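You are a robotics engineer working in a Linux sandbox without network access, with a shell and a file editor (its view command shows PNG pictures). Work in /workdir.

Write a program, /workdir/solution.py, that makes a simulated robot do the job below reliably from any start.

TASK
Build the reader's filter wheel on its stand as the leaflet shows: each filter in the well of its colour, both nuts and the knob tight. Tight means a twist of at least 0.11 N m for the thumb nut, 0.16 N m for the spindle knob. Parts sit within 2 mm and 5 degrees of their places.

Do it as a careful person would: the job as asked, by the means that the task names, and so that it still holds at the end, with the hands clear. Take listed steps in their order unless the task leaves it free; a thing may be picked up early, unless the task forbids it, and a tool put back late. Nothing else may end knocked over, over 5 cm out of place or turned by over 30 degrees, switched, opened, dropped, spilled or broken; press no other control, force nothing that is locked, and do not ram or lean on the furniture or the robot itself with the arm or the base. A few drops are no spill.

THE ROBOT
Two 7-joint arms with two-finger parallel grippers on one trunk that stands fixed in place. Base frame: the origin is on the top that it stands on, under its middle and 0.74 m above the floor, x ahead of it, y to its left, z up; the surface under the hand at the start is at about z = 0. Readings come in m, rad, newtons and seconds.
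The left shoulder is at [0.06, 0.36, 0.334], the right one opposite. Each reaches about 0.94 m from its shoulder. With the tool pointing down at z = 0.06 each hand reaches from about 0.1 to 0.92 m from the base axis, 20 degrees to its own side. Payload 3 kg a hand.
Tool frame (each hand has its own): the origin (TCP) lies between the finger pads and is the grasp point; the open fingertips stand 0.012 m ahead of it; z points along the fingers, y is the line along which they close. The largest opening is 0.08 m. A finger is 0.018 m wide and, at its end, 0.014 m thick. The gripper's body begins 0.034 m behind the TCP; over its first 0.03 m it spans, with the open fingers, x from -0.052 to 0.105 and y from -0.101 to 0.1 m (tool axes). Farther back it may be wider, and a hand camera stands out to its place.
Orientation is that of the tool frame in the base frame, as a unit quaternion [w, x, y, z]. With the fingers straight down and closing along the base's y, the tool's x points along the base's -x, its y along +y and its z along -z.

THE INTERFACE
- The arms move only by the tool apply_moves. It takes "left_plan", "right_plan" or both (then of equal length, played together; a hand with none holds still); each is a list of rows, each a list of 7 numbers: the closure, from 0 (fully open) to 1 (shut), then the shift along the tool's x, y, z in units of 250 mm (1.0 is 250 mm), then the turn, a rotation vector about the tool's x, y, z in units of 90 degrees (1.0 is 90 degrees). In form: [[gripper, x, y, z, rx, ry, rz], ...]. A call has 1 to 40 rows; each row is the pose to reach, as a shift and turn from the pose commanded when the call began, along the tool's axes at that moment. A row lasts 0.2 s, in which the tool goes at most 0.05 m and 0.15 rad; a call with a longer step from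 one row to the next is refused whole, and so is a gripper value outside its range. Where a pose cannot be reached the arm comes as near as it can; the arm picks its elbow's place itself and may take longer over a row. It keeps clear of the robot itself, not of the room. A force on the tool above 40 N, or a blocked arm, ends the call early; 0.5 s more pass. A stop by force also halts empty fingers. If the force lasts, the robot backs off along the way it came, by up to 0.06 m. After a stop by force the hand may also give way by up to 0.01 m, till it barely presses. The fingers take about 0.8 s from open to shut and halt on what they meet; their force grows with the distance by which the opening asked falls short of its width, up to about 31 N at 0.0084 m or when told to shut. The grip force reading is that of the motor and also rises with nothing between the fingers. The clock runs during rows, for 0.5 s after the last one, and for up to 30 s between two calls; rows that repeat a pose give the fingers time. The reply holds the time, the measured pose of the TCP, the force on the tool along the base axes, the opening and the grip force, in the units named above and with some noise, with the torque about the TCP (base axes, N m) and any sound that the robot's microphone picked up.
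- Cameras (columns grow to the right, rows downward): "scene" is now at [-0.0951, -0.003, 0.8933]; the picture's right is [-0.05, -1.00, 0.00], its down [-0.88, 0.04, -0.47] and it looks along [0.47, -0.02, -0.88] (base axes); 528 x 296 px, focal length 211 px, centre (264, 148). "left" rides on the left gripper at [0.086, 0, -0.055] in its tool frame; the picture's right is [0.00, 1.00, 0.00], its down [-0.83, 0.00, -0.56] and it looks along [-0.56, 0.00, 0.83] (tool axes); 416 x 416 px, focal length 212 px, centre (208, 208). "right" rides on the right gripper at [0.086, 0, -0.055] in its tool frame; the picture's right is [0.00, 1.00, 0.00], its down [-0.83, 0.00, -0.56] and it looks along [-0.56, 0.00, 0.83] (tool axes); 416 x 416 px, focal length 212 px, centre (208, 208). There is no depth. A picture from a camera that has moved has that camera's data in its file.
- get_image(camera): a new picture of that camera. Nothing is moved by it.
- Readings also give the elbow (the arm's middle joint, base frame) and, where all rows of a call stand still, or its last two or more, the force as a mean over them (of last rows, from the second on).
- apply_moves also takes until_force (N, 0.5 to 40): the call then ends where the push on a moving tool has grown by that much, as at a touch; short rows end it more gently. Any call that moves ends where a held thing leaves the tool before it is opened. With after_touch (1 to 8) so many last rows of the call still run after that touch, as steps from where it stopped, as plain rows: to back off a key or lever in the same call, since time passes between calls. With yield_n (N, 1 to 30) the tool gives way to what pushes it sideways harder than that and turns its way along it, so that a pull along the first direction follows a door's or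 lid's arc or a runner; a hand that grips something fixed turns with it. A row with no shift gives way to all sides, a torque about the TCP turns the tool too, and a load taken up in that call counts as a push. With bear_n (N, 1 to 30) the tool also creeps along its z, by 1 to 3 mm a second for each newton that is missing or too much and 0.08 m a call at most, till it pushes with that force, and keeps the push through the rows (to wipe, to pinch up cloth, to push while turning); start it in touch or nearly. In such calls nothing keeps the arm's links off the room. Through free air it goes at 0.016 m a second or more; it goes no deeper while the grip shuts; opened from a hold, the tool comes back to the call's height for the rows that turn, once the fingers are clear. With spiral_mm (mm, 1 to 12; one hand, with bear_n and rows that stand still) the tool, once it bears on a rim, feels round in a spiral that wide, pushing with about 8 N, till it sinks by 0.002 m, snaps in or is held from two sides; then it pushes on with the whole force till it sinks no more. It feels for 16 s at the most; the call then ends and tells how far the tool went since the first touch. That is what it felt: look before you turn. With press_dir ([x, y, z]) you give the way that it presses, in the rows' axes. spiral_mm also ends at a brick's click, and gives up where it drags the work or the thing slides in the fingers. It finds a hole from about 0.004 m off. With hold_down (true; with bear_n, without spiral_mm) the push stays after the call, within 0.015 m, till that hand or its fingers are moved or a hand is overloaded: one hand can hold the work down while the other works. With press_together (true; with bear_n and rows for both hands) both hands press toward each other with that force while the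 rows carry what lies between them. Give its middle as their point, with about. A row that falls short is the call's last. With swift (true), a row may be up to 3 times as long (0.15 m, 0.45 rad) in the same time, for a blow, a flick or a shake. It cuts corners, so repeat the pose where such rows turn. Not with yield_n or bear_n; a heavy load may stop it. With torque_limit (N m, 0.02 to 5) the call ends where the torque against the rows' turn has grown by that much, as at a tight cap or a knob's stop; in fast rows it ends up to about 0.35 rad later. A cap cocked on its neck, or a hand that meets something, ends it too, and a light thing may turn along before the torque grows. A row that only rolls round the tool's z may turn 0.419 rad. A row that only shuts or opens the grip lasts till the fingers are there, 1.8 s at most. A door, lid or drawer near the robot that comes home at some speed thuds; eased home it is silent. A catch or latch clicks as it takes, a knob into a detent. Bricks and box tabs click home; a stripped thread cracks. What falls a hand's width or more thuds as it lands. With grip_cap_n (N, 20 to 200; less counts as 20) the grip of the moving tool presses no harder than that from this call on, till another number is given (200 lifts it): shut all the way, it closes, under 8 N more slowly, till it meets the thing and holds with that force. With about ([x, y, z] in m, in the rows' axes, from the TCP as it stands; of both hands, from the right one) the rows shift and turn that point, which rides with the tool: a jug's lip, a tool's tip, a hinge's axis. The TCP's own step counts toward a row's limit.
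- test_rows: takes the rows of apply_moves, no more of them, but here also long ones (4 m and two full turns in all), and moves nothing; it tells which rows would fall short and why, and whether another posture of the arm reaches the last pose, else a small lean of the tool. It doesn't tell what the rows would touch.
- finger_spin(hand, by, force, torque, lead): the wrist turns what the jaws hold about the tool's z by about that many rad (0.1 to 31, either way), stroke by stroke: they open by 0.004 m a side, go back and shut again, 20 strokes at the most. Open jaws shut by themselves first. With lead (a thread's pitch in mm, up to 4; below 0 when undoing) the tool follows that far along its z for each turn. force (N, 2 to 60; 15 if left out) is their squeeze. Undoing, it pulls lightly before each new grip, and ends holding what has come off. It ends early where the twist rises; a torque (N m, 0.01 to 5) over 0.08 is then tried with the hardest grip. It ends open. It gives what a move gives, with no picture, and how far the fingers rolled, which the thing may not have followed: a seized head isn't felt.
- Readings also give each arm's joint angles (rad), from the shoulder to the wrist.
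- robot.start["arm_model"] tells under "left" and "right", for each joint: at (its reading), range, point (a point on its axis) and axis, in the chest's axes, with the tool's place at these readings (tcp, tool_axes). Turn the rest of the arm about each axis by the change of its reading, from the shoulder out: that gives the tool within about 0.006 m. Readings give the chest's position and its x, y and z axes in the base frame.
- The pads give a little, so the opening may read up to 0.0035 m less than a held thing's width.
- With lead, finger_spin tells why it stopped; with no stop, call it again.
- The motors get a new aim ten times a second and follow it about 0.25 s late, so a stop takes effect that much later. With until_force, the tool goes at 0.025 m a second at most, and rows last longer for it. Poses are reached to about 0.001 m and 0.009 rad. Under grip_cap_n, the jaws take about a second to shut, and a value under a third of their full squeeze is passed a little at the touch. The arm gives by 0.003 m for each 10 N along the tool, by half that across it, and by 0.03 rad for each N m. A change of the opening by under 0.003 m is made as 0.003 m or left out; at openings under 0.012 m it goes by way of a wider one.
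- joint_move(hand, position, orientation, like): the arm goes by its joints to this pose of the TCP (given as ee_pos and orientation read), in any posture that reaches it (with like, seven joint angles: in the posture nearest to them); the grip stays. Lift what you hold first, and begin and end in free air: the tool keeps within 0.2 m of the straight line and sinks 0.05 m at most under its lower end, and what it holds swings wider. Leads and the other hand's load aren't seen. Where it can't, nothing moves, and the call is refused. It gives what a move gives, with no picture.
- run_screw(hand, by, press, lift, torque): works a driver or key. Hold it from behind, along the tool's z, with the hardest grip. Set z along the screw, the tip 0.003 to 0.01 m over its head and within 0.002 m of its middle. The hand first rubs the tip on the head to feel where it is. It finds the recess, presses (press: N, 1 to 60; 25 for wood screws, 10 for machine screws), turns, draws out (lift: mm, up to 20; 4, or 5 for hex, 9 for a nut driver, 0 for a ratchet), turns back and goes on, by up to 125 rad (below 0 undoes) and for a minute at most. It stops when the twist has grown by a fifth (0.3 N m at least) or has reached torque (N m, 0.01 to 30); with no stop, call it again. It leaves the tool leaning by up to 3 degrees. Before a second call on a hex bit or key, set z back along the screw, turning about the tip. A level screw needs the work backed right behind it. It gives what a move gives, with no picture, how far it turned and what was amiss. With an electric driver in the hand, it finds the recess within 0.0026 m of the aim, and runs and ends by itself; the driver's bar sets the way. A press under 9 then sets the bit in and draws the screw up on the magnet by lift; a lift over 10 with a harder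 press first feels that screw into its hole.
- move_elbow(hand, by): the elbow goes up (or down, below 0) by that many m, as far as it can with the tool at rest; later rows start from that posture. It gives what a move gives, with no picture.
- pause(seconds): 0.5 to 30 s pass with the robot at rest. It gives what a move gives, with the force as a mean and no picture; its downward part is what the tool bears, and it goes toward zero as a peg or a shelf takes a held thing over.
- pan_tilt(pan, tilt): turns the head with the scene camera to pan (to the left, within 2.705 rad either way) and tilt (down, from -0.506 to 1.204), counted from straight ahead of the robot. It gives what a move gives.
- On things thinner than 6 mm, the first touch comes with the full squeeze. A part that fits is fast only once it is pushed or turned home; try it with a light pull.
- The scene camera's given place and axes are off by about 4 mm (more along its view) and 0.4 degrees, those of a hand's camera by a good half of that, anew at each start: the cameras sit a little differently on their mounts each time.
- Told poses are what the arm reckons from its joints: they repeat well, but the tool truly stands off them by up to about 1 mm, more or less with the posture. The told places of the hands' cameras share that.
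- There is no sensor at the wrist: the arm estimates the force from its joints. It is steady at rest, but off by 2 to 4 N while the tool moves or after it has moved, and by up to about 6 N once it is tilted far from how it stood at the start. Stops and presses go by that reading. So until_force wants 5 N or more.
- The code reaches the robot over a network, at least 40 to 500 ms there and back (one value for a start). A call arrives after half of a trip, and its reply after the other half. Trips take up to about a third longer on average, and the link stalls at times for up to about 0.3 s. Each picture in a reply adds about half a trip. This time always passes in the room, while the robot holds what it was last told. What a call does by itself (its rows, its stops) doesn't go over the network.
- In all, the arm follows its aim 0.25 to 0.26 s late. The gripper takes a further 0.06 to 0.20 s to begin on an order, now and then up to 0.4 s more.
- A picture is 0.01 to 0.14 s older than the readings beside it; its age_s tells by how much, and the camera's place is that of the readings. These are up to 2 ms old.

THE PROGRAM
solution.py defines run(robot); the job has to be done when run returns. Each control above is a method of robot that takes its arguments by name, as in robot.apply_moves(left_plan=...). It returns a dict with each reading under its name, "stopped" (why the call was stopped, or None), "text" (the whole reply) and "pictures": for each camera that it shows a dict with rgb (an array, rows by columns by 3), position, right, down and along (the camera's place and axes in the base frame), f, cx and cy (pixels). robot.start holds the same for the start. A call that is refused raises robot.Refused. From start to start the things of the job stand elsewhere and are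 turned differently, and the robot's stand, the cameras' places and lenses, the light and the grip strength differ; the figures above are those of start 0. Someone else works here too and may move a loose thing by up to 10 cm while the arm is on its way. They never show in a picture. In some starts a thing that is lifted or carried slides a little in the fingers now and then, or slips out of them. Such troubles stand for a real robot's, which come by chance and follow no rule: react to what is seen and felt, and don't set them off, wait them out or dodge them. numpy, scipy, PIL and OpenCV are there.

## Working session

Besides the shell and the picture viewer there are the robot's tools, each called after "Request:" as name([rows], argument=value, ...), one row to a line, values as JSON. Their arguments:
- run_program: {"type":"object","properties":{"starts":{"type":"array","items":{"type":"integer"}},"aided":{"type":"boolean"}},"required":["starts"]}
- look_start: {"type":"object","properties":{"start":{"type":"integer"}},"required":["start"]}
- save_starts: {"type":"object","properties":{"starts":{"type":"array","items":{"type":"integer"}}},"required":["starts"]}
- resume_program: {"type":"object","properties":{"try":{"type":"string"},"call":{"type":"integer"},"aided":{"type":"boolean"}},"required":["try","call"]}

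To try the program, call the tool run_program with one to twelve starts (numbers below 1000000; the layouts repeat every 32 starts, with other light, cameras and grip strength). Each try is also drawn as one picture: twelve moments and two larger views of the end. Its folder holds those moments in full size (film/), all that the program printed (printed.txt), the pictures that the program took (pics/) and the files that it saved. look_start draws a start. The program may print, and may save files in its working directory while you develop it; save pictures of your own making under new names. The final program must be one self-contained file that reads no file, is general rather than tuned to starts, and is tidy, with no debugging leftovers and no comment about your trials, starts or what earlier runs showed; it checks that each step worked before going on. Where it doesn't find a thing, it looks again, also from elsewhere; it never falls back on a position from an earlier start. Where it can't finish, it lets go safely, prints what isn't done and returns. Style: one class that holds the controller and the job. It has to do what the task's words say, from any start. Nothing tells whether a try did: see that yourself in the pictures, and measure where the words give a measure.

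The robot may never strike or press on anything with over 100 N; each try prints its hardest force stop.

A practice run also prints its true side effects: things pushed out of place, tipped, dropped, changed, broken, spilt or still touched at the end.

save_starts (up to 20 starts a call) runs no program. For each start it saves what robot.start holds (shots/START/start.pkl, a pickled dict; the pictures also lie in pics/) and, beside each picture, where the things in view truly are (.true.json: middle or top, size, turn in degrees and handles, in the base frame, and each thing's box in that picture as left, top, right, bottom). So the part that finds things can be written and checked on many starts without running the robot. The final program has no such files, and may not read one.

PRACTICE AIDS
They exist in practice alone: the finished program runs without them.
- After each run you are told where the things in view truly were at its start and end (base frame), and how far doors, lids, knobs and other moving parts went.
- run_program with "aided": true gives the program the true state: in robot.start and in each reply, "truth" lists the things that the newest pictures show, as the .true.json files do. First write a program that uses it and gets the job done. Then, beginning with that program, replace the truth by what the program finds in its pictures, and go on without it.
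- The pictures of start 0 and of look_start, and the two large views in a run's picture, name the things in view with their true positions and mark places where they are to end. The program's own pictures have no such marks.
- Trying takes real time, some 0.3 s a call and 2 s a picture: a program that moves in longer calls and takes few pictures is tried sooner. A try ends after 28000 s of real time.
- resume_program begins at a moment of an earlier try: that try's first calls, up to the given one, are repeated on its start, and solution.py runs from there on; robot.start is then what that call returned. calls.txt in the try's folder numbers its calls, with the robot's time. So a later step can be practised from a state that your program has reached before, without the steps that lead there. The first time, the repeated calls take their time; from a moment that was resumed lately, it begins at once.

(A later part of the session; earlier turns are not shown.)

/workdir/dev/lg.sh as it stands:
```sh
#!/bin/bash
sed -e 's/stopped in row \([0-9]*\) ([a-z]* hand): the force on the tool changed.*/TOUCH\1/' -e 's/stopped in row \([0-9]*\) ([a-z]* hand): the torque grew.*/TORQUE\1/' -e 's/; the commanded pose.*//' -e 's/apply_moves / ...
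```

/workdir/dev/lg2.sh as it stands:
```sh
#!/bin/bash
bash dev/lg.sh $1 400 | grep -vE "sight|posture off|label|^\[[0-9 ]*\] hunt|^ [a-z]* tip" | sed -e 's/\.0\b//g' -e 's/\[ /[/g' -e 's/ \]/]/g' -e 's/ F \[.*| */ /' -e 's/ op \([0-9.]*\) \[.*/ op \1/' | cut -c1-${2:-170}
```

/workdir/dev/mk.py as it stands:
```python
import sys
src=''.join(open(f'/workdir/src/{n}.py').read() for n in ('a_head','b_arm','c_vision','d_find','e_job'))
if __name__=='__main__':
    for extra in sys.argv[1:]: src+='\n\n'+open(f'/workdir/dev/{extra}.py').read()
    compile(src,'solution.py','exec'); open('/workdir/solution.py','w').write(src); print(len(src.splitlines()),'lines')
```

```bash
cd /workdir; for s in 12 13 19; do echo "=== $s"; bash dev/lg2.sh 038_start$s 190 | awk '/DROPPED spindle knob/{p=1} p' | head -40; done
```

```text
=== 12
[891 1342] DROPPED spindle knob [-2.4 -0.9] [('knob', [292, 22, 58], 180)]
spindle knob: dropped on purpose; trying again.
[891 1342] == spindle knob
[894 1350] inspect knob tip2 white [360.4 13.7 48.] yaw 0 slant 0 score 0.44 TRUE [('nut', [360, 9, 55], 152, 180)]
[914 1378] -> None
[914 1378] inspect knob tip1 white [335.7 60.3 48.] yaw -103 slant 0 score 0.42 TRUE [('wheel', [330, 45, 45], -91, 0), ('plate', [330, 45, 53], -91, 0), ('pulley', [330, 45, 69], -152, 180)
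[934 1411] -> None
[934 1411] inspect knob tip0 white [77.1 -265.3 -0.] yaw -0 slant 0 score 0.42 TRUE []
[934 1411] -> knob tip0 white [77.1 -265.3 -0.] yaw -0 slant 0 score 0.42 TRUE []
spindle knob: no hand gets at it; trying again.
[934 1411] == spindle knob
[936 1427] inspect knob tip2 white [292.8 22.9 48.] yaw -0 slant 0 score 0.59 TRUE [('filter', [282, 26, 38], -104, 0), ('knob', [292, 22, 58], -124, 180)]
[959 1463] -> None
[959 1463] inspect knob tip1 white [355.9 122.3 8.] yaw 91 slant 0 score 0.58 TRUE []
[980 1500] -> None
[980 1500] inspect knob tip0 white [76.3 -266.3 0.] yaw 0 slant 0 score 0.43 TRUE []
[980 1500] -> knob tip0 white [76.3 -266.3 0.] yaw 0 slant 0 score 0.43 TRUE []
spindle knob: no hand gets at it; trying again.
[980 1500] == spindle knob
[982 1519] inspect knob tip0 white [317.4 37.4 48.] yaw -0 slant 0 score 0.54 TRUE [('wheel', [330, 45, 45], -91, 0), ('plate', [330, 45, 53], -91, 0), ('pulley', [330, 45, 69], -152, 180)]
[1004 1548] -> None
[1004 1548] inspect knob tip0 white [333.3 30.9 48.] yaw -0 slant 0 score 0.54 TRUE [('wheel', [330, 45, 45], -91, 0), ('plate', [330, 45, 53], -91, 0), ('pulley', [330, 45, 69], -152, 180)]
[1026 1582] -> None
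[1026 1582] inspect knob tip1 white [409.4 59.2 8.] yaw -178 slant 0 score 0.44 TRUE []
[1047 1615] -> None
[1047 1615] inspect knob tip1 white [405.9 77.6 8.] yaw 0 slant 0 score 0.42 TRUE []
[1069 1651] -> None
[1069 1651] inspect knob tip1 white [409.3 18.4 8.] yaw 179 slant 0 score 0.41 TRUE []
[1092 1694] -> None
[1096 1715] inspect knob tip2 white [355. 109.9 48.] yaw -0 slant 0 score 0.38 TRUE [('filter', [350, 93, 38], -31, 0)]
[1117 1744] -> None
[1123 1771] inspect knob tip1 white [424.9 43.6 -0.] yaw -2 slant 0 score 0.42 TRUE []
[1145 1805] -> None
[1148 1820] inspect knob tip0 white [315.7 52.1 48.] yaw -0 slant 0 score 0.42 TRUE [('wheel', [330, 45, 45], -91, 0), ('plate', [330, 45, 53], -91, 0), ('pulley', [330, 45, 69], -152, 180)]
[1168 1848] -> None
[1170 1862] inspect knob tip2 white [308.2 -4.7 48.] yaw 0 slant 0 score 0.43 TRUE [('filter', [309, -3, 38], 100, 0)]
[1191 1890] -> knob tip-1 yellow [292.9 15.7 50.6] yaw -145 slant 0 score 0.27 TRUE [('filter', [282, 26, 38], -104, 0), ('knob', [292, 22, 58], -124, 180)]
[1192 1902] TIME CAP
=== 13
[826 1562] DROPPED spindle knob [1.6 1.4] [('knob', [383, -39, 58], 180)]
spindle knob: dropped on purpose; trying again.
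[826 1562] == spindle knob
[828 1564] inspect knob tip2 white [383.2 -38.3 48.] yaw -0 slant 0 score 0.77 TRUE [('filter', [378, -34, 38], 177, 0), ('knob', [383, -39, 58], -1, 180)]
[848 1600] -> None
[848 1600] inspect knob tip2 white [331.9 -117. 48.] yaw 0 slant 0 score 0.47 TRUE [('nut', [330, -118, 55], -179, 0)]
[869 1644] -> None
[872 1662] inspect knob tip1 white [249.7 -54.8 -0.] yaw -1 slant 0 score 0.44 TRUE []
[893 1705] -> None
[898 1728] inspect knob tip2 white [349. -8.6 48.] yaw 0 slant 0 score 0.38 TRUE [('filter', [349, -7, 38], 3, 0)]
[918 1760] -> None
[921 1780] inspect knob tip0 white [313.4 -63.1 48.] yaw 0 slant 0 score 0.49 TRUE [('wheel', [330, -55, 45], -89, 0), ('plate', [330, -55, 53], 91, 0), ('pulley', [330, -55, 69], -29, 180)]
[942 1816] -> None
[944 1829] inspect knob tip1 white [424. -43.1 -0.] yaw -0 slant 0 score 0.51 TRUE []
[967 1871] -> None
[969 1886] inspect knob tip1 white [251.6 -17. 8.] yaw 180 slant 0 score 0.50 TRUE []
[972 1900] TIME CAP
=== 19
[792 1311] DROPPED spindle knob [-2.3 2.5] [('knob', [302, 78, 58], 180)]
spindle knob: dropped on purpose; trying again.
[792 1311] == spindle knob
[794 1312] inspect knob tip1 white [252.1 78.6 8.] yaw 180 slant 0 score 0.71 TRUE []
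[815 1347] -> None
[815 1347] inspect knob tip2 white [299.7 78.5 48.] yaw -0 slant 0 score 0.50 TRUE [('filter', [310, 93, 38], -19, 0), ('knob', [302, 78, 58], 153, 180)]
[836 1386] -> None
[836 1386] inspect knob tip2 white [325.9 -15.4 48.] yaw 0 slant 0 score 0.45 TRUE [('nut', [330, -18, 55], -137, 0)]
[856 1422] -> None
[858 1434] inspect knob tip0 white [320.2 56.3 48.] yaw 0 slant 0 score 0.42 TRUE [('wheel', [330, 45, 45], -90, 0), ('plate', [330, 45, 53], -90, 0), ('pulley', [330, 45, 69], -19, 180)]
[880 1473] -> knob tip-1 yellow [301.3 77.4 50.2] yaw -45 slant 0 score 0.28 TRUE [('filter', [310, 93, 38], -19, 0), ('knob', [302, 78, 58], 153, 180)]
[883 1490] reach right [301.35 77.36 67.74] yaw 2.36 lean -0.00 tip -1 False w 37.21558813185679 op 41.71558813185679
[885 1492] {uf} [301.6 76.8 68.2] 
spindle knob: it lay askew and has to be laid flat first; trying again.
[891 1503] {uf} [300.4 180.7 20.4] 
[893 1506] == spindle knob
[893 1506] inspect knob tip0 yellow [300.4 180.1 0.] yaw 90 slant 0 score 9.00 TRUE [('knob', [300, 180, 10], -72, 180)]
[913 1536] -> None
[915 1549] inspect knob tip0 white [324.7 25.8 48.] yaw 0 slant 0 score 0.51 TRUE [('wheel', [330, 45, 45], -90, 0), ('plate', [330, 45, 53], -90, 0), ('pulley', [330, 45, 69], -19, 180)]
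[935 1583] -> None
[935 1583] inspect knob tip1 white [349.3 96.7 48.] yaw -73 slant 0 score 0.44 TRUE [('filter', [350, 93, 38], 71, 0)]
[957 1624] -> None
[957 1624] inspect knob tip0 white [340.4 29.3 48.] yaw 0 slant 0 score 0.48 TRUE [('wheel', [330, 45, 45], -90, 0), ('plate', [330, 45, 53], -90, 0), ('pulley', [330, 45, 69], -19, 180)]
[978 1667] -> None
[978 1667] inspect knob tip1 white [377.1 70.2 48.] yaw -57 slant 0 score 0.43 TRUE [('filter', [378, 65, 38], 92, 0)]
[998 1698] -> None
[998 1698] inspect knob tip1 white [297.7 13.6 48.] yaw 57 slant 0 score 0.43 TRUE [('filter', [282, 25, 38], -101, 0)]
[1019 1735] -> None
[1019 1735] inspect knob tip1 white [261. 87.7 8.] yaw -13 slant 0 score 0.41 TRUE []
[1039 1776] -> None
[1043 1798] inspect knob tip1 white [251.4 27.9 8.] yaw -178 slant 0 score 0.62 TRUE []
[1066 1838] -> None
[1066 1838] inspect knob tip2 white [340.7 107.8 48.] yaw -0 slant 0 score 0.44 TRUE []
[1087 1872] -> None
[1087 1872] inspect knob tip2 white [304.9 108.7 48.] yaw -0 slant 0 score 0.38 TRUE [('filter', [310, 93, 38], -19, 0)]
[1098 1900] TIME CAP
```

```bash
cd /workdir; cat src/b_arm.py
```

```text
class Builder:
    """The controller and the job."""

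    def __init__(self, robot):
        self.robot = robot
        self.state = dict(robot.start)
        self.opening = {hand: 80 for hand in SIDES}
        self.hand = "right"     # the hand at work; the other one is parked
        self.held = None        # the part in it, with its pose in the tool's frame
        self.mounts = {camera: np.eye(4) for camera in ("scene", *SIDES)}
        self.balance = {}       # each hand camera's colour gains
        self.stands = {}        # the stand's pose as each hand sees it
        self.wheel_play = 0.0   # how far the wheel is turned against the stand
        self.room = [block(frame(700), 300, 700, 0, 280)]   # until the leaflet is found, all that it may fill
        self.floors = []        # low, flat things on which a part may lie
        self.recesses = []      # the places where it sinks into them
        self.loose = []         # the parts seen lying about
        self.fallen = set()     # the kinds and colours of the parts that may have fallen over
        self.doubts = []        # the places where such a part was looked for, each with the doubt that it is there
        self.searches = Counter()   # how often each of them has been searched for in vain
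        self.shaken = False     # whether a part has fallen since the filters were last looked at
        self.done = []
        self.attempt = 0        # the more often a step has been begun, the more the choice of ways varies
        self.dice = np.random.default_rng(0)

    # ---------------------------------------------------------------- moves

    def call(self, control, **arguments):
        reply = getattr(self.robot, control)(**arguments)
        self.state.update(reply)
        return reply

    def pose(self, hand):
        w, *xyz = self.state[f"{hand}_orientation"]
        return frame(*np.multiply(self.state[f"{hand}_ee_pos"], 1000), axes=Rotation.from_quat([*xyz, w]).as_matrix())

    def joints(self, hand):
        return np.array(self.state[f"{hand}_joint angles"])

    def width(self, hand):
        return 1000 * self.state[f"{hand}_grip_width"]

    def plan_of(self, changes, openings=None):
        """The rows for shifts and turns of the tool, as the robot takes them."""
        openings = np.full(len(changes), self.opening[self.hand]) if openings is None else np.array(openings)
        rows = np.c_[1 - openings / 80, changes[:, :3] / 250, changes[:, 3:] / (np.pi / 2)]
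        return {f"{self.hand}_plan": rows.tolist()}

    def play(self, changes, openings=None, **options):
        """Run rows, and tell why they were stopped, if they were."""
        return self.call("apply_moves", **self.plan_of(changes, openings), **options)["stopped"]

    def move(self, goal):
        """Go in a straight line through free air, easing in at the end."""
        whole = difference(self.pose(self.hand), goal)
        count = int(max(norm(whole[:3]) / 30, norm(whole[3:]) / 0.09)) + 1
        stopped = self.play(np.outer(np.sin(np.arange(1, count + 1) / count * np.pi / 2), whole))
        self.check_hold()
        if stopped:
            raise Setback(stopped)

    def feel(self, goal, stride=2.5):
        """Go slowly in a straight line, as far as the goal or the first touch."""
        whole = difference(self.pose(self.hand), goal)
        count = min(int(max(norm(whole[:3]) / stride, norm(whole[3:]) / 0.05)) + 1, 40)
        self.play(np.outer(np.arange(1, count + 1) / count, whole), until_force=15)
        self.check_hold()

    def rise(self, height=TRAVEL_HEIGHT):
        tool = self.pose(self.hand)
        if tool[2, 3] < height - 10:
            self.move(drawn_back(tool, height))

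    def grip(self, opening):
        self.opening[self.hand] = opening
        self.play(np.zeros((2, 6)))

    def check_hold(self):
        if self.held and self.width(self.hand) < self.held.width - 5:
            self.fallen.add((self.held.kind, self.held.step.colour))
            self.held, self.shaken = None, True
            self.opening[self.hand] = 40
            raise Setback("it slipped out of the fingers")

    # ---------------------------------------------------------------- planning

    def fitted(self, pose):
        """The shape of all that sits on the stand so far, set down at a pose."""
        return Shape(*[[item for step in self.done for item in moved(SHAPES[step.kind][k], pose @ step.seat)]
                       for k in (0, 1)])

    def fixtures(self):
        """The obstacles that stay where they are."""
        blocks = TRUNK + self.room + self.floors
        for stand in list(self.stands.values())[:1]:
            blocks += posts(moved(SHAPES["stand"].solids, stand) + self.fitted(stand).solids)
        return blocks

    def obstacles(self):
        return self.fixtures() + [post for thing in self.loose for post in bulk(thing)]

    @staticmethod
    def arm_blocks(hand, joints):
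        tools, balls = forward(hand, joints)
        return posts([(x, y, r, z - r, z + r) for x, y, z, r in balls[0]]) + [block(tools[0], 0, 0, -250, 12, 108)]

    @staticmethod
    def nearest_posture(hand, tool, like=None):
        """The joint angles for a pose that are nearest to the given ones, or that leave the arm untwisted."""
        joints = inverse(hand, tool)
        cost = twist(joints) if like is None else norm(joints - like, axis=1)
        cost = np.where(slack(joints) > 0.12, cost, np.inf)
        return joints[cost.argmin()] if np.isfinite(cost.min()) else None

    def rank(self, hand, tools, opening, height=TRAVEL_HEIGHT, dearest=99):
        """The ways for a hand to reach one of some tool poses from above, each with its posture at the height."""
        if not tools:
            return []
        lines = np.array([[drawn_back(tool, z) for z in np.linspace(tool[2, 3], height, 5)] for tool in tools])
        balls = placed_balls(lines.reshape(-1, 4, 4), hand_balls(opening)).reshape(len(tools), -1, 4)
        parked = self.arm_blocks(OTHER[hand], self.nearest_posture(OTHER[hand], PARKED[OTHER[hand]]))
        guard = clearance(placed_balls(lines.reshape(-1, 4, 4), GUARD_BALLS).reshape(len(tools), -1, 4), GUARDS)
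        room = np.minimum(clearance(balls, self.obstacles() + parked), guard + 4)
        room *= (balls[..., 2] - balls[..., 3]).min(1) > 1
        ways = []
        for line, free in zip(lines[room > 0.7], room[room > 0.7]):
            joints = np.stack([inverse(hand, line[0]), inverse(hand, line[-1])], 1)
            margin = slack(joints).min(1)
            fine = margin > 0.12
            if not fine.any():
                continue
            joints = joints[fine]
            links = forward(hand, joints.reshape(-1, 7))[1][:, 2:].reshape(len(joints), -1, 4)
            elbow_room = np.minimum(clearance(links, TRUNK + self.room + parked), links[..., 2].min(1) - 80)
            lean = np.hypot(*line[0][:2, 2])
            cost = (twist(joints).max(1) + 20 * np.maximum(0.2 - margin[fine], 0)
                    + 0.06 * np.maximum(50 - elbow_room, 0) + 100 * (elbow_room < 8)
                    + 0.15 * abs(joints[:, 1] - self.joints(hand)).max(1) + 0.5 * (hand != self.hand)
                    + 0.1 * max(20 - free, 0) + 15 / min(free, 20) + 3 * (lean > 0.05) + 5 * lean)
            ways += [Way(cost[k], hand, line[0], joints[k, 1]) for k in cost.argsort()[:9:4] if cost[k] < dearest]
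        return ways

    def go_over(self, choices, opening, height=TRAVEL_HEIGHT, dearest=99):
        """Bring a hand over the best of the tool poses listed for each. Returns that pose, or None."""
        ways = [way for hand, tools in choices.items() for way in self.rank(hand, tools, opening, height, dearest)]
        ways.sort(key=lambda way: way.cost + self.dice.uniform(0, self.attempt))
        for _, hand, tool, joints in ways[:3] + ways[3:63:6]:
            if hand != self.hand:
                self.park()
                self.hand = hand
            if self.travel(joints):
                way_down = np.outer(np.linspace(0.2, 1, 5), difference(self.pose(hand), tool @ frame(z=4)))
                if tool[2, 3] == height or "fall short" not in self.call("test_rows", **self.plan_of(way_down))["text"]:
                    return tool
        return None

    def sweep(self, joints):
        """For some postures of the arm at work: the tool's places, and how far it and its load are from all else."""
        hand = self.hand
        tools, links = forward(hand, joints)
        balls = hand_balls(self.width(hand))
        if self.held:
            rim = np.vstack([circle(PARTS[self.held.kind].radius * k - 8, 8, 16) for k in (1, 0.6)])
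            balls = np.vstack([balls, np.c_[carry(self.held.grasp, rim), np.full(len(rim), 8)]])
        balls = np.hstack([links[:, 2:], placed_balls(tools, balls)])
        free = clearance(balls, self.fixtures() + self.arm_blocks(OTHER[hand], self.joints(OTHER[hand])))
        return tools[:, :3, 3], np.minimum(free, (balls[..., 2] - balls[..., 3]).min(1) - 35)

    def is_clear(self, start, end):
        """Whether the robot may take the direct way from one posture to the other, and touches nothing on it."""
        places, free = self.sweep(np.linspace(start, end, 8 + int(10 * abs(end - start).max())))
        stray = norm(places[:, None] - np.linspace(places[0], places[-1], 20), axis=2).min(1)
        ends = min(free[0], free[-1])
        return (free.min() > min(20, ends - 0.2 * abs(ends) - 1) and stray.max() < 180
                and places[:, 2].min() > min(places[0, 2], places[-1, 2]) - 35)

    def route(self, goal):
        """The postures through which the arm gets to the goal; empty if no way is found."""
        hand, start = self.hand, self.joints(self.hand)
        if self.is_clear(start, goal):
            return [goal]
        stops = []
        for joints in (start, goal):
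            tool = forward(hand, joints)[0][0]
            for shift in ((0, 0, 110), (90, 0, 0), (90, 0, 110), (0, 90 * SIDES[hand], 60), (-60, 0, 200)):
                stops.append(self.nearest_posture(hand, frame(*shift) @ tool, joints))
        stops = np.vstack([*(joints for joints in stops if joints is not None),
                           np.linspace(start, goal, 150) + self.dice.normal(0, 0.3, (150, 7))])
        places, free = self.sweep(stops)
        nodes = np.vstack([start, goal, stops[(slack(stops) > 0.12) & (free > 25) & (places[:, 2] < 450)][:45]])
        costs = abs(nodes[:, None] - nodes).max(2) + 1
        known = set()
        while True:
            onward = dijkstra(costs, indices=1, return_predecessors=True)[1]
            if onward[0] < 0 or len(known) > 200:
                return []
            path = [0]
            while path[-1] != 1:
                path.append(onward[path[-1]])
            for a, b in zip(path, path[1:]):
                if (a, b) not in known:
                    known.add((a, b))
                    if not self.is_clear(nodes[a], nodes[b]):
                        costs[a, b] = costs[b, a] = np.inf
                        break
            else:
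                return list(nodes[path[1:]])

    def travel(self, goal):
        """Go by the joints to a posture. Tells whether there was a way."""
        route = self.route(goal)
        for joints in route:
            tool = forward(self.hand, joints)[0][0]
            *xyz, w = Rotation.from_matrix(tool[:3, :3]).as_quat().tolist()
            try:
                reply = self.call("joint_move", hand=self.hand, position=(tool[:3, 3] / 1000).tolist(),
                                  orientation=[w, *xyz], like=joints.tolist())
            except self.robot.Refused:
                return False
            self.check_hold()
            if reply["stopped"]:
                raise Setback(reply["stopped"])
        return bool(route)

    def park(self):
        self.rise()
        goal = self.nearest_posture(self.hand, PARKED[self.hand])
        if abs(goal - self.joints(self.hand)).max() > 0.1 and not any(self.travel(goal) for _ in range(5)):
            raise Setback(f"the {self.hand} arm finds no way to its resting place")
```

```bash
cd /workdir; cat dev/off3.py; ls shots | tr '\n' ' '; cat dev/pz.py; cat src/c_vision.py
```

```text
exec(open('dev/off2.py').read())
import json
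class Rec(Builder):
    """Offline views of an unaided run's saved pictures."""
    def __init__(s,run):
        super().__init__(Fake()); s.run=run; st=pickle.load(open(f"shots/{run.split('start')[1]}/start.pkl",'rb')); s.rel={}
        keep=dict(s.state); s.state.update({k:v for k,v in st.items() if k!='pictures'})
        for h in SIDES:
            p=st['pictures'][h]; s.rel[h]=inv(s.pose(h))@frame(*np.array(p['position'])*1000,axes=np.stack([p['right'],p['down'],p['along']],1))
        s.state=keep
        s.files={int(f.split('/')[-1].split('_')[0]):f for f in glob.glob(f'runs/{run}/pics/*.png')}
    def view(s,n,width=80):
        f=s.files[n]; cam=f.split('_')[-1][:-4]; p=json.load(open(f[:-3]+'json')); p['rgb']=cv2.imread(f)[...,::-1]
        if cam in SIDES:
            T=frame(*np.array(p['position'])*1000,axes=Rotation.from_matrix(np.stack([p['right'],p['down'],p['along']],1)).as_matrix())@inv(s.rel[cam])
            x=Rotation.from_matrix(T[:3,:3]).as_quat(); s.state.update({cam+'_ee_pos':T[:3,3]/1000,cam+'_orientation':[x[3],*x[:3]],cam+'_grip_width':width/1000}); s.hand=cam
        s.robot.p=p; v=Builder.look(s,cam); v.n=n; return v
    def replay_survey(s):
        s.queue=sorted(n for n in s.files if n>0)
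        s.survey(0); return s
    def look(s,cam): return s.view(s.queue.pop(0))
    def look_from(s,hands,x,y,z,yaw):
        v=s.view(s.queue[0])
        if v.camera in hands and norm(v.tool[:3,3]-(x,y,z))<8: s.queue.pop(0); return v
        return None
0 1 10 11 12 13 14 15 16 17 18 19 2 20 21 22 23 24 25 26 27 28 29 3 30 31 4 5 56 6 68 7 72 73 74 8 9 # crops round a base-frame point: pz.py run x,y,z half n,n,...
import sys,glob,json,cv2,numpy as np
r=sys.argv[1]; X=np.array([float(a) for a in sys.argv[2].split(',')]); half=float(sys.argv[3]); ims=[]
for n in sys.argv[4].split(','):
    f=glob.glob(f'runs/{r}/pics/{int(n):03d}_*.png')[0]; j=json.load(open(f[:-3]+'json'))
    P=np.array(j['position'])*1000; R=np.stack([j['right'],j['down'],j['along']],1); c=(X-P)@R; uv=j['f']*c[:2]/c[2]+(j['cx'],j['cy']); h=j['f']*half/c[2]
    g=np.linspace(-h,h,260); G=(np.stack(np.meshgrid(-g,-g),-1)+uv).astype(np.float32)
    im=cv2.remap(cv2.imread(f).astype(np.float32),G,None,cv2.INTER_CUBIC).clip(0); im=np.clip(255*(im/(np.percentile(im,98)+1))**.8,0,255).astype(np.uint8)
    cv2.putText(im,n,(5,20),0,.6,(0,255,255),2); ims.append(im)
while len(ims)%6: ims.append(ims[0]*0)
cv2.imwrite('v/pp.png',np.vstack([np.hstack(ims[i:i+6]) for i in range(0,len(ims),6)]))

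    # ---------------------------------------------------------------- pictures

    def look(self, camera):
        """Take a picture and work out its edge directions and the part that the hand leaves free."""
        raw = self.call("get_image", camera=camera)["pictures"][camera]
        rgb = np.asarray(raw["rgb"], np.float32)
        axes = np.stack([raw["right"], raw["down"], raw["along"]], 1)
        view = SimpleNamespace(camera=camera, rgb=rgb, f=raw["f"], centre=np.array([raw["cx"], raw["cy"]]) - 0.5,
                               told=frame(*np.array(raw["position"]) * 1000, axes=axes),
                               tone=cv2.GaussianBlur(np.sqrt(rgb + 8), (0, 0), 0.7))
        view.free = np.zeros(rgb.shape[:2], np.float32)
        view.free[3:-3, 3:-3] = 1
        if camera in SIDES:
            view.tool, view.joints = self.pose(camera), {hand: self.joints(hand) for hand in SIDES}
            view.free[372:] = 0
            for side in (1, -1):
                for piece in FINGER_SEEN:
                    corners = [(x, side * (self.width(camera) / 2 + y), z) for x in (-11, 11) for y, z in piece]
                    hull = cv2.convexHull(self.project(view, carry(view.tool, corners)).round().astype(np.int32))
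                    cv2.fillConvexPoly(view.free, hull, 0)
        view.field = self.edge_field(view.tone) * view.free[..., None]
        return view

    @staticmethod
    def edge_field(tone):
        """Per pixel the doubled direction of the colour gradient, of length 1 on a clear edge."""
        du, dv = cv2.Scharr(tone, -1, 1, 0), cv2.Scharr(tone, -1, 0, 1)
        uu, vv, uv = (du * du).sum(2), (dv * dv).sum(2), (du * dv).sum(2)
        energy = uu + vv
        return np.dstack([uu - vv, 2 * uv]) / (energy + 6 * np.median(energy[energy > 0]) + 2)[..., None]

    def camera(self, view):
        return view.told @ self.mounts[view.camera]

    def project(self, view, points):
        local = carry(inv(self.camera(view)), points)
        return view.centre + view.f * local[..., :2] / np.maximum(local[..., 2:], 1)

    @staticmethod
    def sample(image, pixels):
        grid = np.clip(pixels, -9, 9999).astype(np.float32).reshape(len(pixels), -1, 2)
        return cv2.remap(image, grid, None, cv2.INTER_LINEAR).reshape(pixels.shape[:-1] + image.shape[2:])

    @staticmethod
    def outline(shape, eye):
        """The points of a shape's edges that are seen from the eye, and the edges' directions there."""
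        points, along = [], []
        lines = list(shape.lines)
        rings = list(shape.rings)
        for x, y, r, bottom, top in shape.solids:
            rings += [(x, y, r, bottom), (x, y, r, top)]
            distance = np.hypot(eye[0] - x, eye[1] - y)
            if distance > 1.5 * r and top - bottom > 9:
                for side in (1, -1):
                    dx, dy = polar(r, np.arctan2(eye[1] - y, eye[0] - x) + side * np.arccos(r / distance))
                    lines.append((x + dx, y + dy, bottom, x + dx, y + dy, top))
        for x, y, r, z in rings:
            spokes = circle(1, 0, int(8 * np.sqrt(r)))
            points.append((x, y, z) + r * spokes)
            along.append(spokes[:, [1, 0, 2]] * (-1, 1, 0))
        for line in np.array(lines, float):
            step = line[3:] - line[:3]
            count = int(2 * np.sqrt(norm(step)) - 4)
            points.append(line[:3] + np.linspace(0, 1, count + 2)[1:-1, None] * step)
            along.append(np.tile(step / norm(step), (count, 1)))
        points, along = np.vstack(points), np.vstack(along)
        sight = eye - points + 1e-6
        seen = np.ones(len(points), bool)
        for x, y, r, bottom, top in shape.solids + shape.screens:
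            first, last = np.sort(np.maximum(([[bottom], [top]] - points[:, 2]) / sight[:, 2], 0), axis=0)
            offset = (x, y) - points[:, :2]
            nearest = np.clip((offset * sight[:, :2]).sum(1) / (sight[:, :2] ** 2).sum(1), first, last)
            beyond = np.where(sight[:, 2] > 0, points[:, 2] > top - 2, points[:, 2] < bottom + 2)
            seen &= beyond | (norm(offset - nearest[:, None] * sight[:, :2], axis=1) > r - 0.05)
        return points[seen], along[seen]

    def edges_at(self, view, shape, pose):
        """A placed shape's seen edge points and, in the picture, their places and normals."""
        pose = pose @ shape.lie
        points, along = self.outline(shape, carry(inv(pose), self.camera(view)[:3, 3]))
        pixels = self.project(view, carry(pose, points))
        along = self.project(view, carry(pose, points + 0.1 * along)) - pixels
        return carry(pose, points), pixels, along[:, ::-1] * (1, -1) / (norm(along, axis=1)[:, None] + 1e-9)

    def match(self, view, shape, pose, shifts=((0, 0, 0),), blur=0.0):
        """How well the picture shows the shape (0 to 1) at each of these shifts from the pose."""
        points, _, normal = self.edges_at(view, shape, pose)
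        pixels = self.project(view, points + np.asarray(shifts, float)[:, None])
        field = cv2.GaussianBlur(view.field, (0, 0), blur) if blur else view.field
        total = np.einsum("spk,pk->s", self.sample(field, pixels), doubled(normal))
        return total / np.maximum(self.sample(view.free, pixels).sum(1), 0.6 * len(points))

    def weakest_side(self, view, thing):
        """The match on the worst side of a sighting: low where it only lies along the edge of something else."""
        _, pixels, normal = self.edges_at(view, shape_of(thing.kind, thing.tip), thing.pose)
        scores = (self.sample(view.field, pixels[None])[0] * doubled(normal)).sum(1)
        bearings = np.angle((pixels - pixels.mean(0)) @ (1, 1j))
        return min(np.average(scores, weights=(np.cos(bearings - side) > 0.3) + 1e-6) for side in YAWS[::3])

    def search(self, views, shape, pose, reach, step, turns=(0,), blur=0.0):
        """The best match on a level grid round the pose, and its score."""
        steps = np.arange(-(reach // step), reach // step + 1) * step
        shifts = np.array([(x, y, 0) for x in steps for y in steps])
        scores = np.array([np.mean([self.match(view, shape, pose @ frame(yaw=angle), shifts, blur)
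                                    for view in views], 0) for angle in turns])
        k, s = np.unravel_index(scores.argmax(), scores.shape)
        return frame(*shifts[s]) @ pose @ frame(yaw=turns[k]), scores.max()

    def nearest_edges(self, view, pixels, normal, reach):
        """Distance along each normal to the best edge within reach (px), and whether there is one."""
        steps = np.arange(-reach - 1, reach + 1.01, 0.25)
        strips = pixels[:, None] + steps[:, None] * normal[:, None]
        tangent = normal[:, None, ::-1] * (1, -1)
        profile = sum(self.sample(view.tone, strips + k * tangent) for k in (-1, 0, 1)) / 3
        slope, steps = norm(profile[:, 4:] - profile[:, :-4], axis=2), steps[2:-2]
        before, peak, after = slope[:, :-2], slope[:, 1:-1], slope[:, 2:]
        worth = peak * (peak >= before) * (peak > after) * np.exp(-(steps[1:-1] / reach) ** 2)
        best = np.arange(len(pixels)), worth.argmax(1)
        bend = np.minimum(before - 2 * peak + after, -1e-6)[best]
        distance = steps[1:-1][best[1]] + 0.125 * (before - after)[best] / bend
        place = pixels + distance[:, None] * normal
        return distance, (worth[best] > 0) & (norm(self.sample(view.field, place), axis=1) > 0.4)

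    def fit(self, views, shape, pose, leeway, reach=3.0, calibrate=False):
        """Refine a pose on the pictures' edges, and with calibrate the camera's mount as well.

        leeway tells how far the pose may be off along and about the base's axes.
        """
        prior = 1 / np.square(np.r_[leeway, MOUNT_LEEWAY if calibrate else np.zeros(6)] + 1e-6)
        total = np.zeros(12)
        for span in np.geomspace(reach, 1.2, 8):
            lhs, rhs = np.diag(prior), -prior * total
            for view in views:
                points, pixels, normal = self.edges_at(view, shape, pose)
                distance, found = self.nearest_edges(view, pixels, normal, span)
                eye, axes = self.camera(view)[:3, 3], self.camera(view)[:3, :3]
                slant = ((pixels - view.centre) * normal).sum(1)
                pull = np.c_[view.f * normal, -slant] @ axes.T / ((points - eye) @ axes[:, 2])[:, None]
                rows = np.c_[pull, np.cross(points - pose[:3, 3], pull),
                             -pull @ axes, -np.cross(points - eye, pull) @ axes]
                weight = found / (1 + (3 * distance / span) ** 2)
                lhs += rows.T @ (weight[:, None] * rows)
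                rhs += rows.T @ (weight * distance)
            step = np.linalg.solve(lhs, rhs)
            total += step
            pose = frame(*pose[:3, 3] + step[:3], axes=Rotation.from_rotvec(step[3:6]).as_matrix() @ pose[:3, :3])
            if calibrate:
                self.mounts[views[0].camera] @= frame(*step[6:9], axes=Rotation.from_rotvec(step[9:]).as_matrix())
        return pose
```

```bash
cd /workdir; ls dev; ls runs/038_start13 runs/038_start13/pics | head -30; grep -n "sight\|label" runs/038_start13/log.txt | tail -60 | cut -c1-220 | head -40
```

```text
_mem.py
a1.py
a10.py
a11.py
a2.py
a3.py
a4.py
a5.py
a6.py
a7.py
a8.py
a9.py
base.py
col.pkl
dbg.py
e1.py
e2.py
ed.py
fin.py
fin2.py
ik.py
kin.py
lg.sh
lg2.sh
m1.py
m2.py
m3.py
m4.py
meas.py
mem.py
mem_.py
mk.py
off.py
off2.py
off3.py
p10.py
p11.py
p12.py
p13.py
p14.py
p15.py
p16.py
p17.py
p18.py
p19.py
p20.py
p21.py
p6.py
p7.py
p8.py
p9.py
pc.py
pl.py
pp.py
probe_common.py
pz.py
q1.py
rec.pkl
res.py
s.pkl
sh.py
st.py
t1.py
t2.py
t3.py
t4.py
t5.py
t6.py
t7.py
tests.pkl
u1.py
u2.py
u3.py
u4.py
w.pkl
w1.py
w2.py
w3.py
w4.py
w5.py
x1.py
x2.py
x3.py
x4.py
x5.py
x6.py
x7.py
x8.py
x9.py
y1.py
y2.py
y3.py
y4.py
y5.py
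y6.py
y7.py
y8.py
y9.py
z1.py
z10.py
z11.py
z12.py
z13.py
z14.py
z15.py
z16.py
z17.py
z18.py
z19.py
z2.py
z20.py
z21.py
z22.py
z3.py
z4.py
z5.py
z6.py
z7.py
z8.py
z9.py
runs/038_start13:
calls.txt
film
film.png
log.txt
pics
printed.txt
shots.pkl
solution.py

runs/038_start13/pics:
000_left.json
000_left.png
000_right.json
000_right.png
000_scene.json
000_scene.png
007_scene.json
007_scene.png
009_right.json
009_right.png
012_right.json
012_right.png
014_right.json
014_right.png
017_right.json
017_right.png
019_right.json
019_right.png
022_right.json
76:[198 375]     sight filter 0 violet 0.20/-84 [437.58  41.  ] yaw 0.0 score 0.63 tcp [435.7  40.5 130.4]
77:[200 378]     sight filter 0 violet 0.19/-81 [438.22  41.08] yaw 0.0 score 0.53 tcp [437.7  40.1  43.5]
79:[202 381]     sight filter 0 violet 0.17/-82 [437.96  41.32] yaw 0.0 score 0.53 tcp [438.7  40.9  19. ]
86:[233 430]       label 0.72
87:[233 430]       label 3.9
88:[233 430]       label 0.05
89:[233 430]       label 0.07
92:[236 438]     sight filter 0 violet 0.23/-79 [309.33   0.07] yaw -167.6 score 0.66 tcp [309.6   1.  129.6]
93:[238 442]     sight filter 0 violet 0.22/-81 [309.2    0.09] yaw -167.6 score 0.70 tcp [309.3  -0.   80.1]
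95:[240 444]     sight filter 0 violet 0.19/-85 [309.57  -0.07] yaw -167.6 score 0.58 tcp [309.4   0.4  55.6]
105:[254 462]     sight filter 0 red 0.43/4 [143.85 -39.72] yaw -0.0 score 0.88 tcp [144.4 -40.4 129.8]
106:[256 465]     sight filter 0 red 0.45/5 [143.82 -39.99] yaw -0.0 score 0.80 tcp [142.6 -40.   44. ]
108:[258 468]     sight filter 0 red 0.44/5 [143.72 -39.59] yaw -0.0 score 0.71 tcp [144.  -40.1  19.7]
118:[272 486]     sight filter 0 orange 0.33/23 [ 187.97 -200.26] yaw 0.0 score 0.89 tcp [ 190.1 -199.6  129.5]
119:[274 489]     sight filter 0 orange 0.36/23 [ 187.46 -200.16] yaw 0.0 score 0.79 tcp [ 188.5 -200.    44.1]
121:[276 492]     sight filter 0 orange 0.38/23 [ 187.41 -200.24] yaw 0.0 score 0.79 tcp [ 187.5 -200.3   19.9]
136:[341 604]       label -0.0
137:[341 604]       label 0.1
138:[341 604]       label 4.72
139:[341 604]       label 2.65
142:[344 612]     sight filter 0 orange 0.39/24 [179.33 -89.73] yaw 60.0 score 0.84 tcp [179.6 -89.5 130. ]
143:[346 615]     sight filter 0 orange 0.33/23 [179.05 -89.6 ] yaw 60.0 score 0.82 tcp [179.6 -90.2  43.6]
145:[348 618]     sight filter 0 orange 0.26/22 [178.65 -90.13] yaw 60.0 score 0.75 tcp [180.  -89.4  19.2]
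155:[363 639]     sight filter 0 green 0.24/119 [ 516.11 -302.76] yaw 0.0 score 0.61 tcp [ 516.2 -302.4  129.9]
156:[365 642]     sight filter 0 green 0.27/136 [ 516.17 -303.25] yaw 0.0 score 0.51 tcp [ 515.7 -303.8   43.9]
158:[367 645]     sight filter 0 green 0.25/135 [ 516.07 -303.2 ] yaw 0.0 score 0.46 tcp [ 516.6 -302.4   19.3]
176:[456 814]       label 0.33
177:[456 814]       label 3.03
178:[456 814]       label 8.95
179:[456 814]       label 1.72
182:[459 821]     sight filter 0 green 0.27/122 [348.12 151.11] yaw -0.0 score 0.71 tcp [347.6 151.7 130.1]
183:[461 825]     sight filter 0 green 0.27/126 [347.89 150.98] yaw -0.0 score 0.55 tcp [348.1 151.4  43.4]
185:[463 828]     sight filter 0 green 0.30/125 [347.78 150.29] yaw -0.0 score 0.43 tcp [348.8 150.4  19.1]
195:[478 852]     sight plate 0 white 0.00/0 [376.23 369.09] yaw -129.6 score 0.77 tcp [376.8 369.  130.4]
196:[480 855]     sight plate 0 white 0.00/0 [376.19 368.63] yaw -129.6 score 0.61 tcp [376.6 369.3  41. ]
198:[482 858]     sight plate 0 white 0.00/0 [376.17 368.77] yaw -129.7 score 0.51 tcp [375.1 369.1  17.5]
208:[496 882]     sight nut 0 yellow 0.31/43 [ 451.61 -107.54] yaw -0.0 score 0.82 tcp [ 451.7 -107.5  130. ]
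209:[498 885]     sight nut 0 yellow 0.31/45 [ 451.42 -107.51] yaw 0.0 score 0.83 tcp [ 451.7 -107.7   40.6]
211:[500 888]     sight nut 0 yellow 0.28/44 [ 451.95 -107.59] yaw 0.0 score 0.83 tcp [ 451.7 -107.6   16.7]
218:[531 942]     sight nut 0 yellow 0.32/42 [ 383.14 -210.72] yaw -0.0 score 0.82 tcp [ 383.3 -210.3  129.5]
```

```bash
cd /workdir; sed -n '/DROPPED spindle knob/,$p' runs/038_start13/log.txt | head -30 | cut -c1-220; ls runs/038_start13/pics | grep png | awk -F_ '$1>825 && $1<850' | tr '\n' ' '; echo; ls runs/038_start19/pics | grep png | awk -F_ '$1>812 && $1<915' | tr '\n' ' '; echo; ls runs/038_start12/pics | grep png | awk -F_ '$1>935 && $1<960' | tr '\n' ' '; cat dev/z22.py; cat dev/off2.py
```

```text
[826 1562] DROPPED spindle knob [1.6 1.4] [('knob', [383.0, -39.0, 58.0], 180)]
spindle knob: dropped on purpose; trying again.
[826 1562] == spindle knob
[828 1564]     hunt [332.4 -53.9] 4.9s 
         knob tip2 white [ 331.9 -117.    48. ] yaw 0 slant 0 score 0.47 TRUE [('nut', [330.0, -118.0, 55.0], -179.0, 0)] 
         knob tip2 white [383.2 -38.3  48. ] yaw -0 slant 0 score 0.77 TRUE [('filter', [378.0, -34.0, 38.0], 177.0, 0), ('knob', [383.0, -39.0, 58.0], -1.0, 180)]
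[828 1564]    inspect knob tip2 white [383.2 -38.3  48. ] yaw -0 slant 0 score 0.77 TRUE [('filter', [378.0, -34.0, 38.0], 177.0, 0), ('knob', [383.0, -39.0, 58.0], -1.0, 180)]
[848 1600]    -> None
[848 1600]    inspect knob tip2 white [ 331.9 -117.    48. ] yaw 0 slant 0 score 0.47 TRUE [('nut', [330.0, -118.0, 55.0], -179.0, 0)]
[869 1644]    -> None
[872 1662]     hunt [332.4 -53.2] 5.7s 
         knob tip2 white [383.7 -38.6  48. ] yaw 0 slant 0 score 0.78 TRUE [('knob', [383.0, -39.0, 58.0], -1.0, 180)] 
         knob tip1 white [249.7 -54.8  -0. ] yaw -1 slant 0 score 0.44 TRUE []
[872 1662]    inspect knob tip1 white [249.7 -54.8  -0. ] yaw -1 slant 0 score 0.44 TRUE []
[893 1705]    -> None
[895 1716]     hunt [379.9 -19.6] 3.3s
[898 1728]     hunt [260.  -29.9] 2.9s 
         knob tip2 white [349.   -8.6  48. ] yaw 0 slant 0 score 0.38 TRUE [('filter', [349.0, -7.0, 38.0], 3.0, 0)]
[898 1728]    inspect knob tip2 white [349.   -8.6  48. ] yaw 0 slant 0 score 0.38 TRUE [('filter', [349.0, -7.0, 38.0], 3.0, 0)]
[918 1760]    -> None
[921 1780]     hunt [419.8  -0.5] 4.4s 
         knob tip0 white [313.4 -63.1  48. ] yaw 0 slant 0 score 0.49 TRUE [('wheel', [330.0, -55.0, 45.0], -89.0, 0), ('plate', [330.0, -55.0, 53.0], 91.0, 0), ('pulley', [330.0, -55.0, 69.0], -29.0, 180)]
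[921 1780]    inspect knob tip0 white [313.4 -63.1  48. ] yaw 0 slant 0 score 0.49 TRUE [('wheel', [330.0, -55.0, 45.0], -89.0, 0), ('plate', [330.0, -55.0, 53.0], 91.0, 0), ('pulley', [330.0, -55.0, 69.0], -29.0, 180)]
[942 1816]    -> None
[944 1829]     hunt [420.1  -0.2] 3.9s 
         knob tip1 white [424.  -43.1  -0. ] yaw -0 slant 0 score 0.51 TRUE []
[944 1829]    inspect knob tip1 white [424.  -43.1  -0. ] yaw -0 slant 0 score 0.51 TRUE []
[967 1871]    -> None
[969 1886]     hunt [219.8   0.4] 7.1s 
         knob tip2 white [274.9 -26.6  48. ] yaw 0 slant 0 score 0.39 TRUE [] 
827_left.png 831_left.png 833_left.png 835_left.png 839_left.png 844_left.png 
816_left.png 821_left.png 823_left.png 825_left.png 831_left.png 836_left.png 839_left.png 841_left.png 843_left.png 851_left.png 853_left.png 858_right.png 863_right.png 868_right.png 874_right.png 880_left.png 885_left.png 890_left.png 895_left.png 900_left.png 905_left.png 911_left.png 
937_right.png 939_right.png 941_right.png 949_right.png 952_left.png 957_left.png exec(open('dev/off2.py').read())
ims=[]
for r in sys.argv[1:]:
    P=[p for p in shots(r) if p['cam']!='scene']
    t=[t for p in P for t in p['truth'] or [] if t['name']=='leaflet'][0]
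    s,_=replay(P[-1]); slope=inv(s.room[0][0])@frame(-85,0,-(302-100)/2)
    G=np.stack(np.meshgrid(0,np.arange(215,-215,-.45),np.arange(300,0,-.45),indexing='ij'),-1)[0].transpose(1,0,2)
    W=carry(slope,G+(5,0,0)); best=np.zeros(G.shape[:2]); out=np.zeros(G.shape)
    for p in P:
        if p['name'] not in('look_from','look_again') : continue
        if pickle.loads(p['memory'])['held']: continue
        s2,v=replay(p); s2.mounts=s.mounts; eye=s2.camera(v)[:3,3]; d=W-eye; dist=norm(d,axis=2)
        px=s2.project(v,W); q=(d@slope[:3,0])/dist**2*(s2.sample(v.free,px)>.99)*((d@s2.camera(v)[:3,2])>20)
        im=s2.sample(v.rgb,px); m=q>best; out[m]=im[m]/np.percentile(im[q>0],90) if m.any() else 0; best=np.maximum(best,q)
    ims.append(np.clip(230*out,0,255).astype(np.uint8))
cv2.imwrite('v/a.png',np.vstack([np.hstack(ims[:2]),np.hstack(ims[2:])])[...,::-1])
import sys,pickle,glob,time; sys.path.insert(0,'/workdir'); sys.path.insert(0,'/workdir/dev')
import mk; exec(mk.src)
from tl import sheet
import tl
np.set_printoptions(precision=2,suppress=True,linewidth=170)
def pics(r): return pickle.load(open(f'runs/{r}/pics.pkl','rb'))
def overlay(s,v,items,sc=3,crop=True,gain=1.5,mask=False):
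    im=np.clip(v.rgb*gain,0,255)
    if mask: im[v.free==0]+=(40,0,0)
    im=cv2.resize(np.clip(im,0,255).astype(np.uint8),None,fx=sc,fy=sc,interpolation=cv2.INTER_CUBIC); U=[]
    for shape,pose in items:
        uv=(s.edges_at(v,shape,pose)[1]+0.5)*sc-0.5; U.append(uv)
        for u in uv:
            if abs(u).max()<9999: cv2.circle(im,(int(round(u[0])),int(round(u[1]))),1,(0,255,0),-1)
    if crop:
        U=np.vstack(U); a=np.maximum(U.min(0)-25,0).astype(int); b=(U.max(0)+25).astype(int); im=im[a[1]:b[1],a[0]:b[0]]
    return im[::-1,::-1] if v.camera!='scene' else im
def alltruth(P):
    out={}
    for p in P:
        for t in p['truth'] or []: out[(t['name'],round(t['centre'][0],2),round(t['centre'][1],2))]=t
    return list(out.values())
STARTS=(1,2,3,4,5,6,7,8,9,11,13,14)
KIND={'filter wheel':'wheel','retaining plate':'plate','optical filter':'filter','thumb nut':'nut','drive pulley':'pulley','spindle knob':'knob'}
class Fake:
    """Kinematic stand-in for the robot."""
    class Refused(Exception): pass
    def __init__(s): s.start={}; s.log=[]; [s.set(h,Builder.nearest_posture(h,PARKED[h]),s.start) for h in SIDES]
    def set(s,h,q,d,w=80):
        T=forward(h,q)[0][0]; x=Rotation.from_matrix(T[:3,:3]).as_quat()
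        d.update({h+'_joint angles':list(q),h+'_ee_pos':T[:3,3]/1000,h+'_orientation':[x[3],*x[:3]],h+'_grip_width':w/1000,'stopped':None,'text':''}); return d
    def joint_move(s,hand,position,orientation,like): s.log.append((hand,np.array(position)*1000,np.array(like))); return s.set(hand,np.array(like),{})
    def test_rows(s,**k): return {'text':'ok'}
    def pan_tilt(s,**k): return {}
    def get_image(s,camera): return {'pictures':{camera:s.p}}
class Off(Builder):
    def __init__(s,P=None): super().__init__(Fake()); s.P=P
    def load(s,p):
        s.robot.p=p; h=p['cam']
        if h in SIDES:
            x=Rotation.from_matrix(p['pose'][1]).as_quat(); s.state.update({h+'_ee_pos':p['pose'][0],h+'_orientation':[x[3],*x[:3]],h+'_grip_width':p.get('width',80)/1000})
        v=Builder.look(s,h); v.truth=p.get('truth'); v.name=p['name']; return v
    def look(s,c): return s.load(s.P[0])
    def look_from(s,hands,x,y,z,yaw):
        k=[i for i,p in enumerate(s.P) if p['cam']==hands[0] and p['name']==('survey' if z==220 else 'stand')]
        if not k: return None
        return s.load(s.P.pop(k[0]))
def shots(r):
    f=open(f'runs/{r}/shots.pkl','rb'); out=[]
    while True:
        try: out.append(pickle.load(f))
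        except Exception: return out
def replay(p):
    s=Off(); s.__dict__.update(pickle.loads(p['memory'])); s.state.update(p['state']); s.done=STEPS[:p['done']]
    s.robot.p=dict(p,rgb=cv2.imdecode(p['rgb'],-1)); v=Builder.look(s,p['cam']); v.truth=p['truth']; v.name=p['name']; return s,v
def box(x0,x1,y0,y1,z0,z1):
    L=[]
    for z in (z0,z1): L+=[(x0,y0,z,x1,y0,z),(x1,y0,z,x1,y1,z),(x1,y1,z,x0,y1,z),(x0,y1,z,x0,y0,z)]
    return L+[(x,y,z0,x,y,z1) for x in (x0,x1) for y in (y0,y1)]
```

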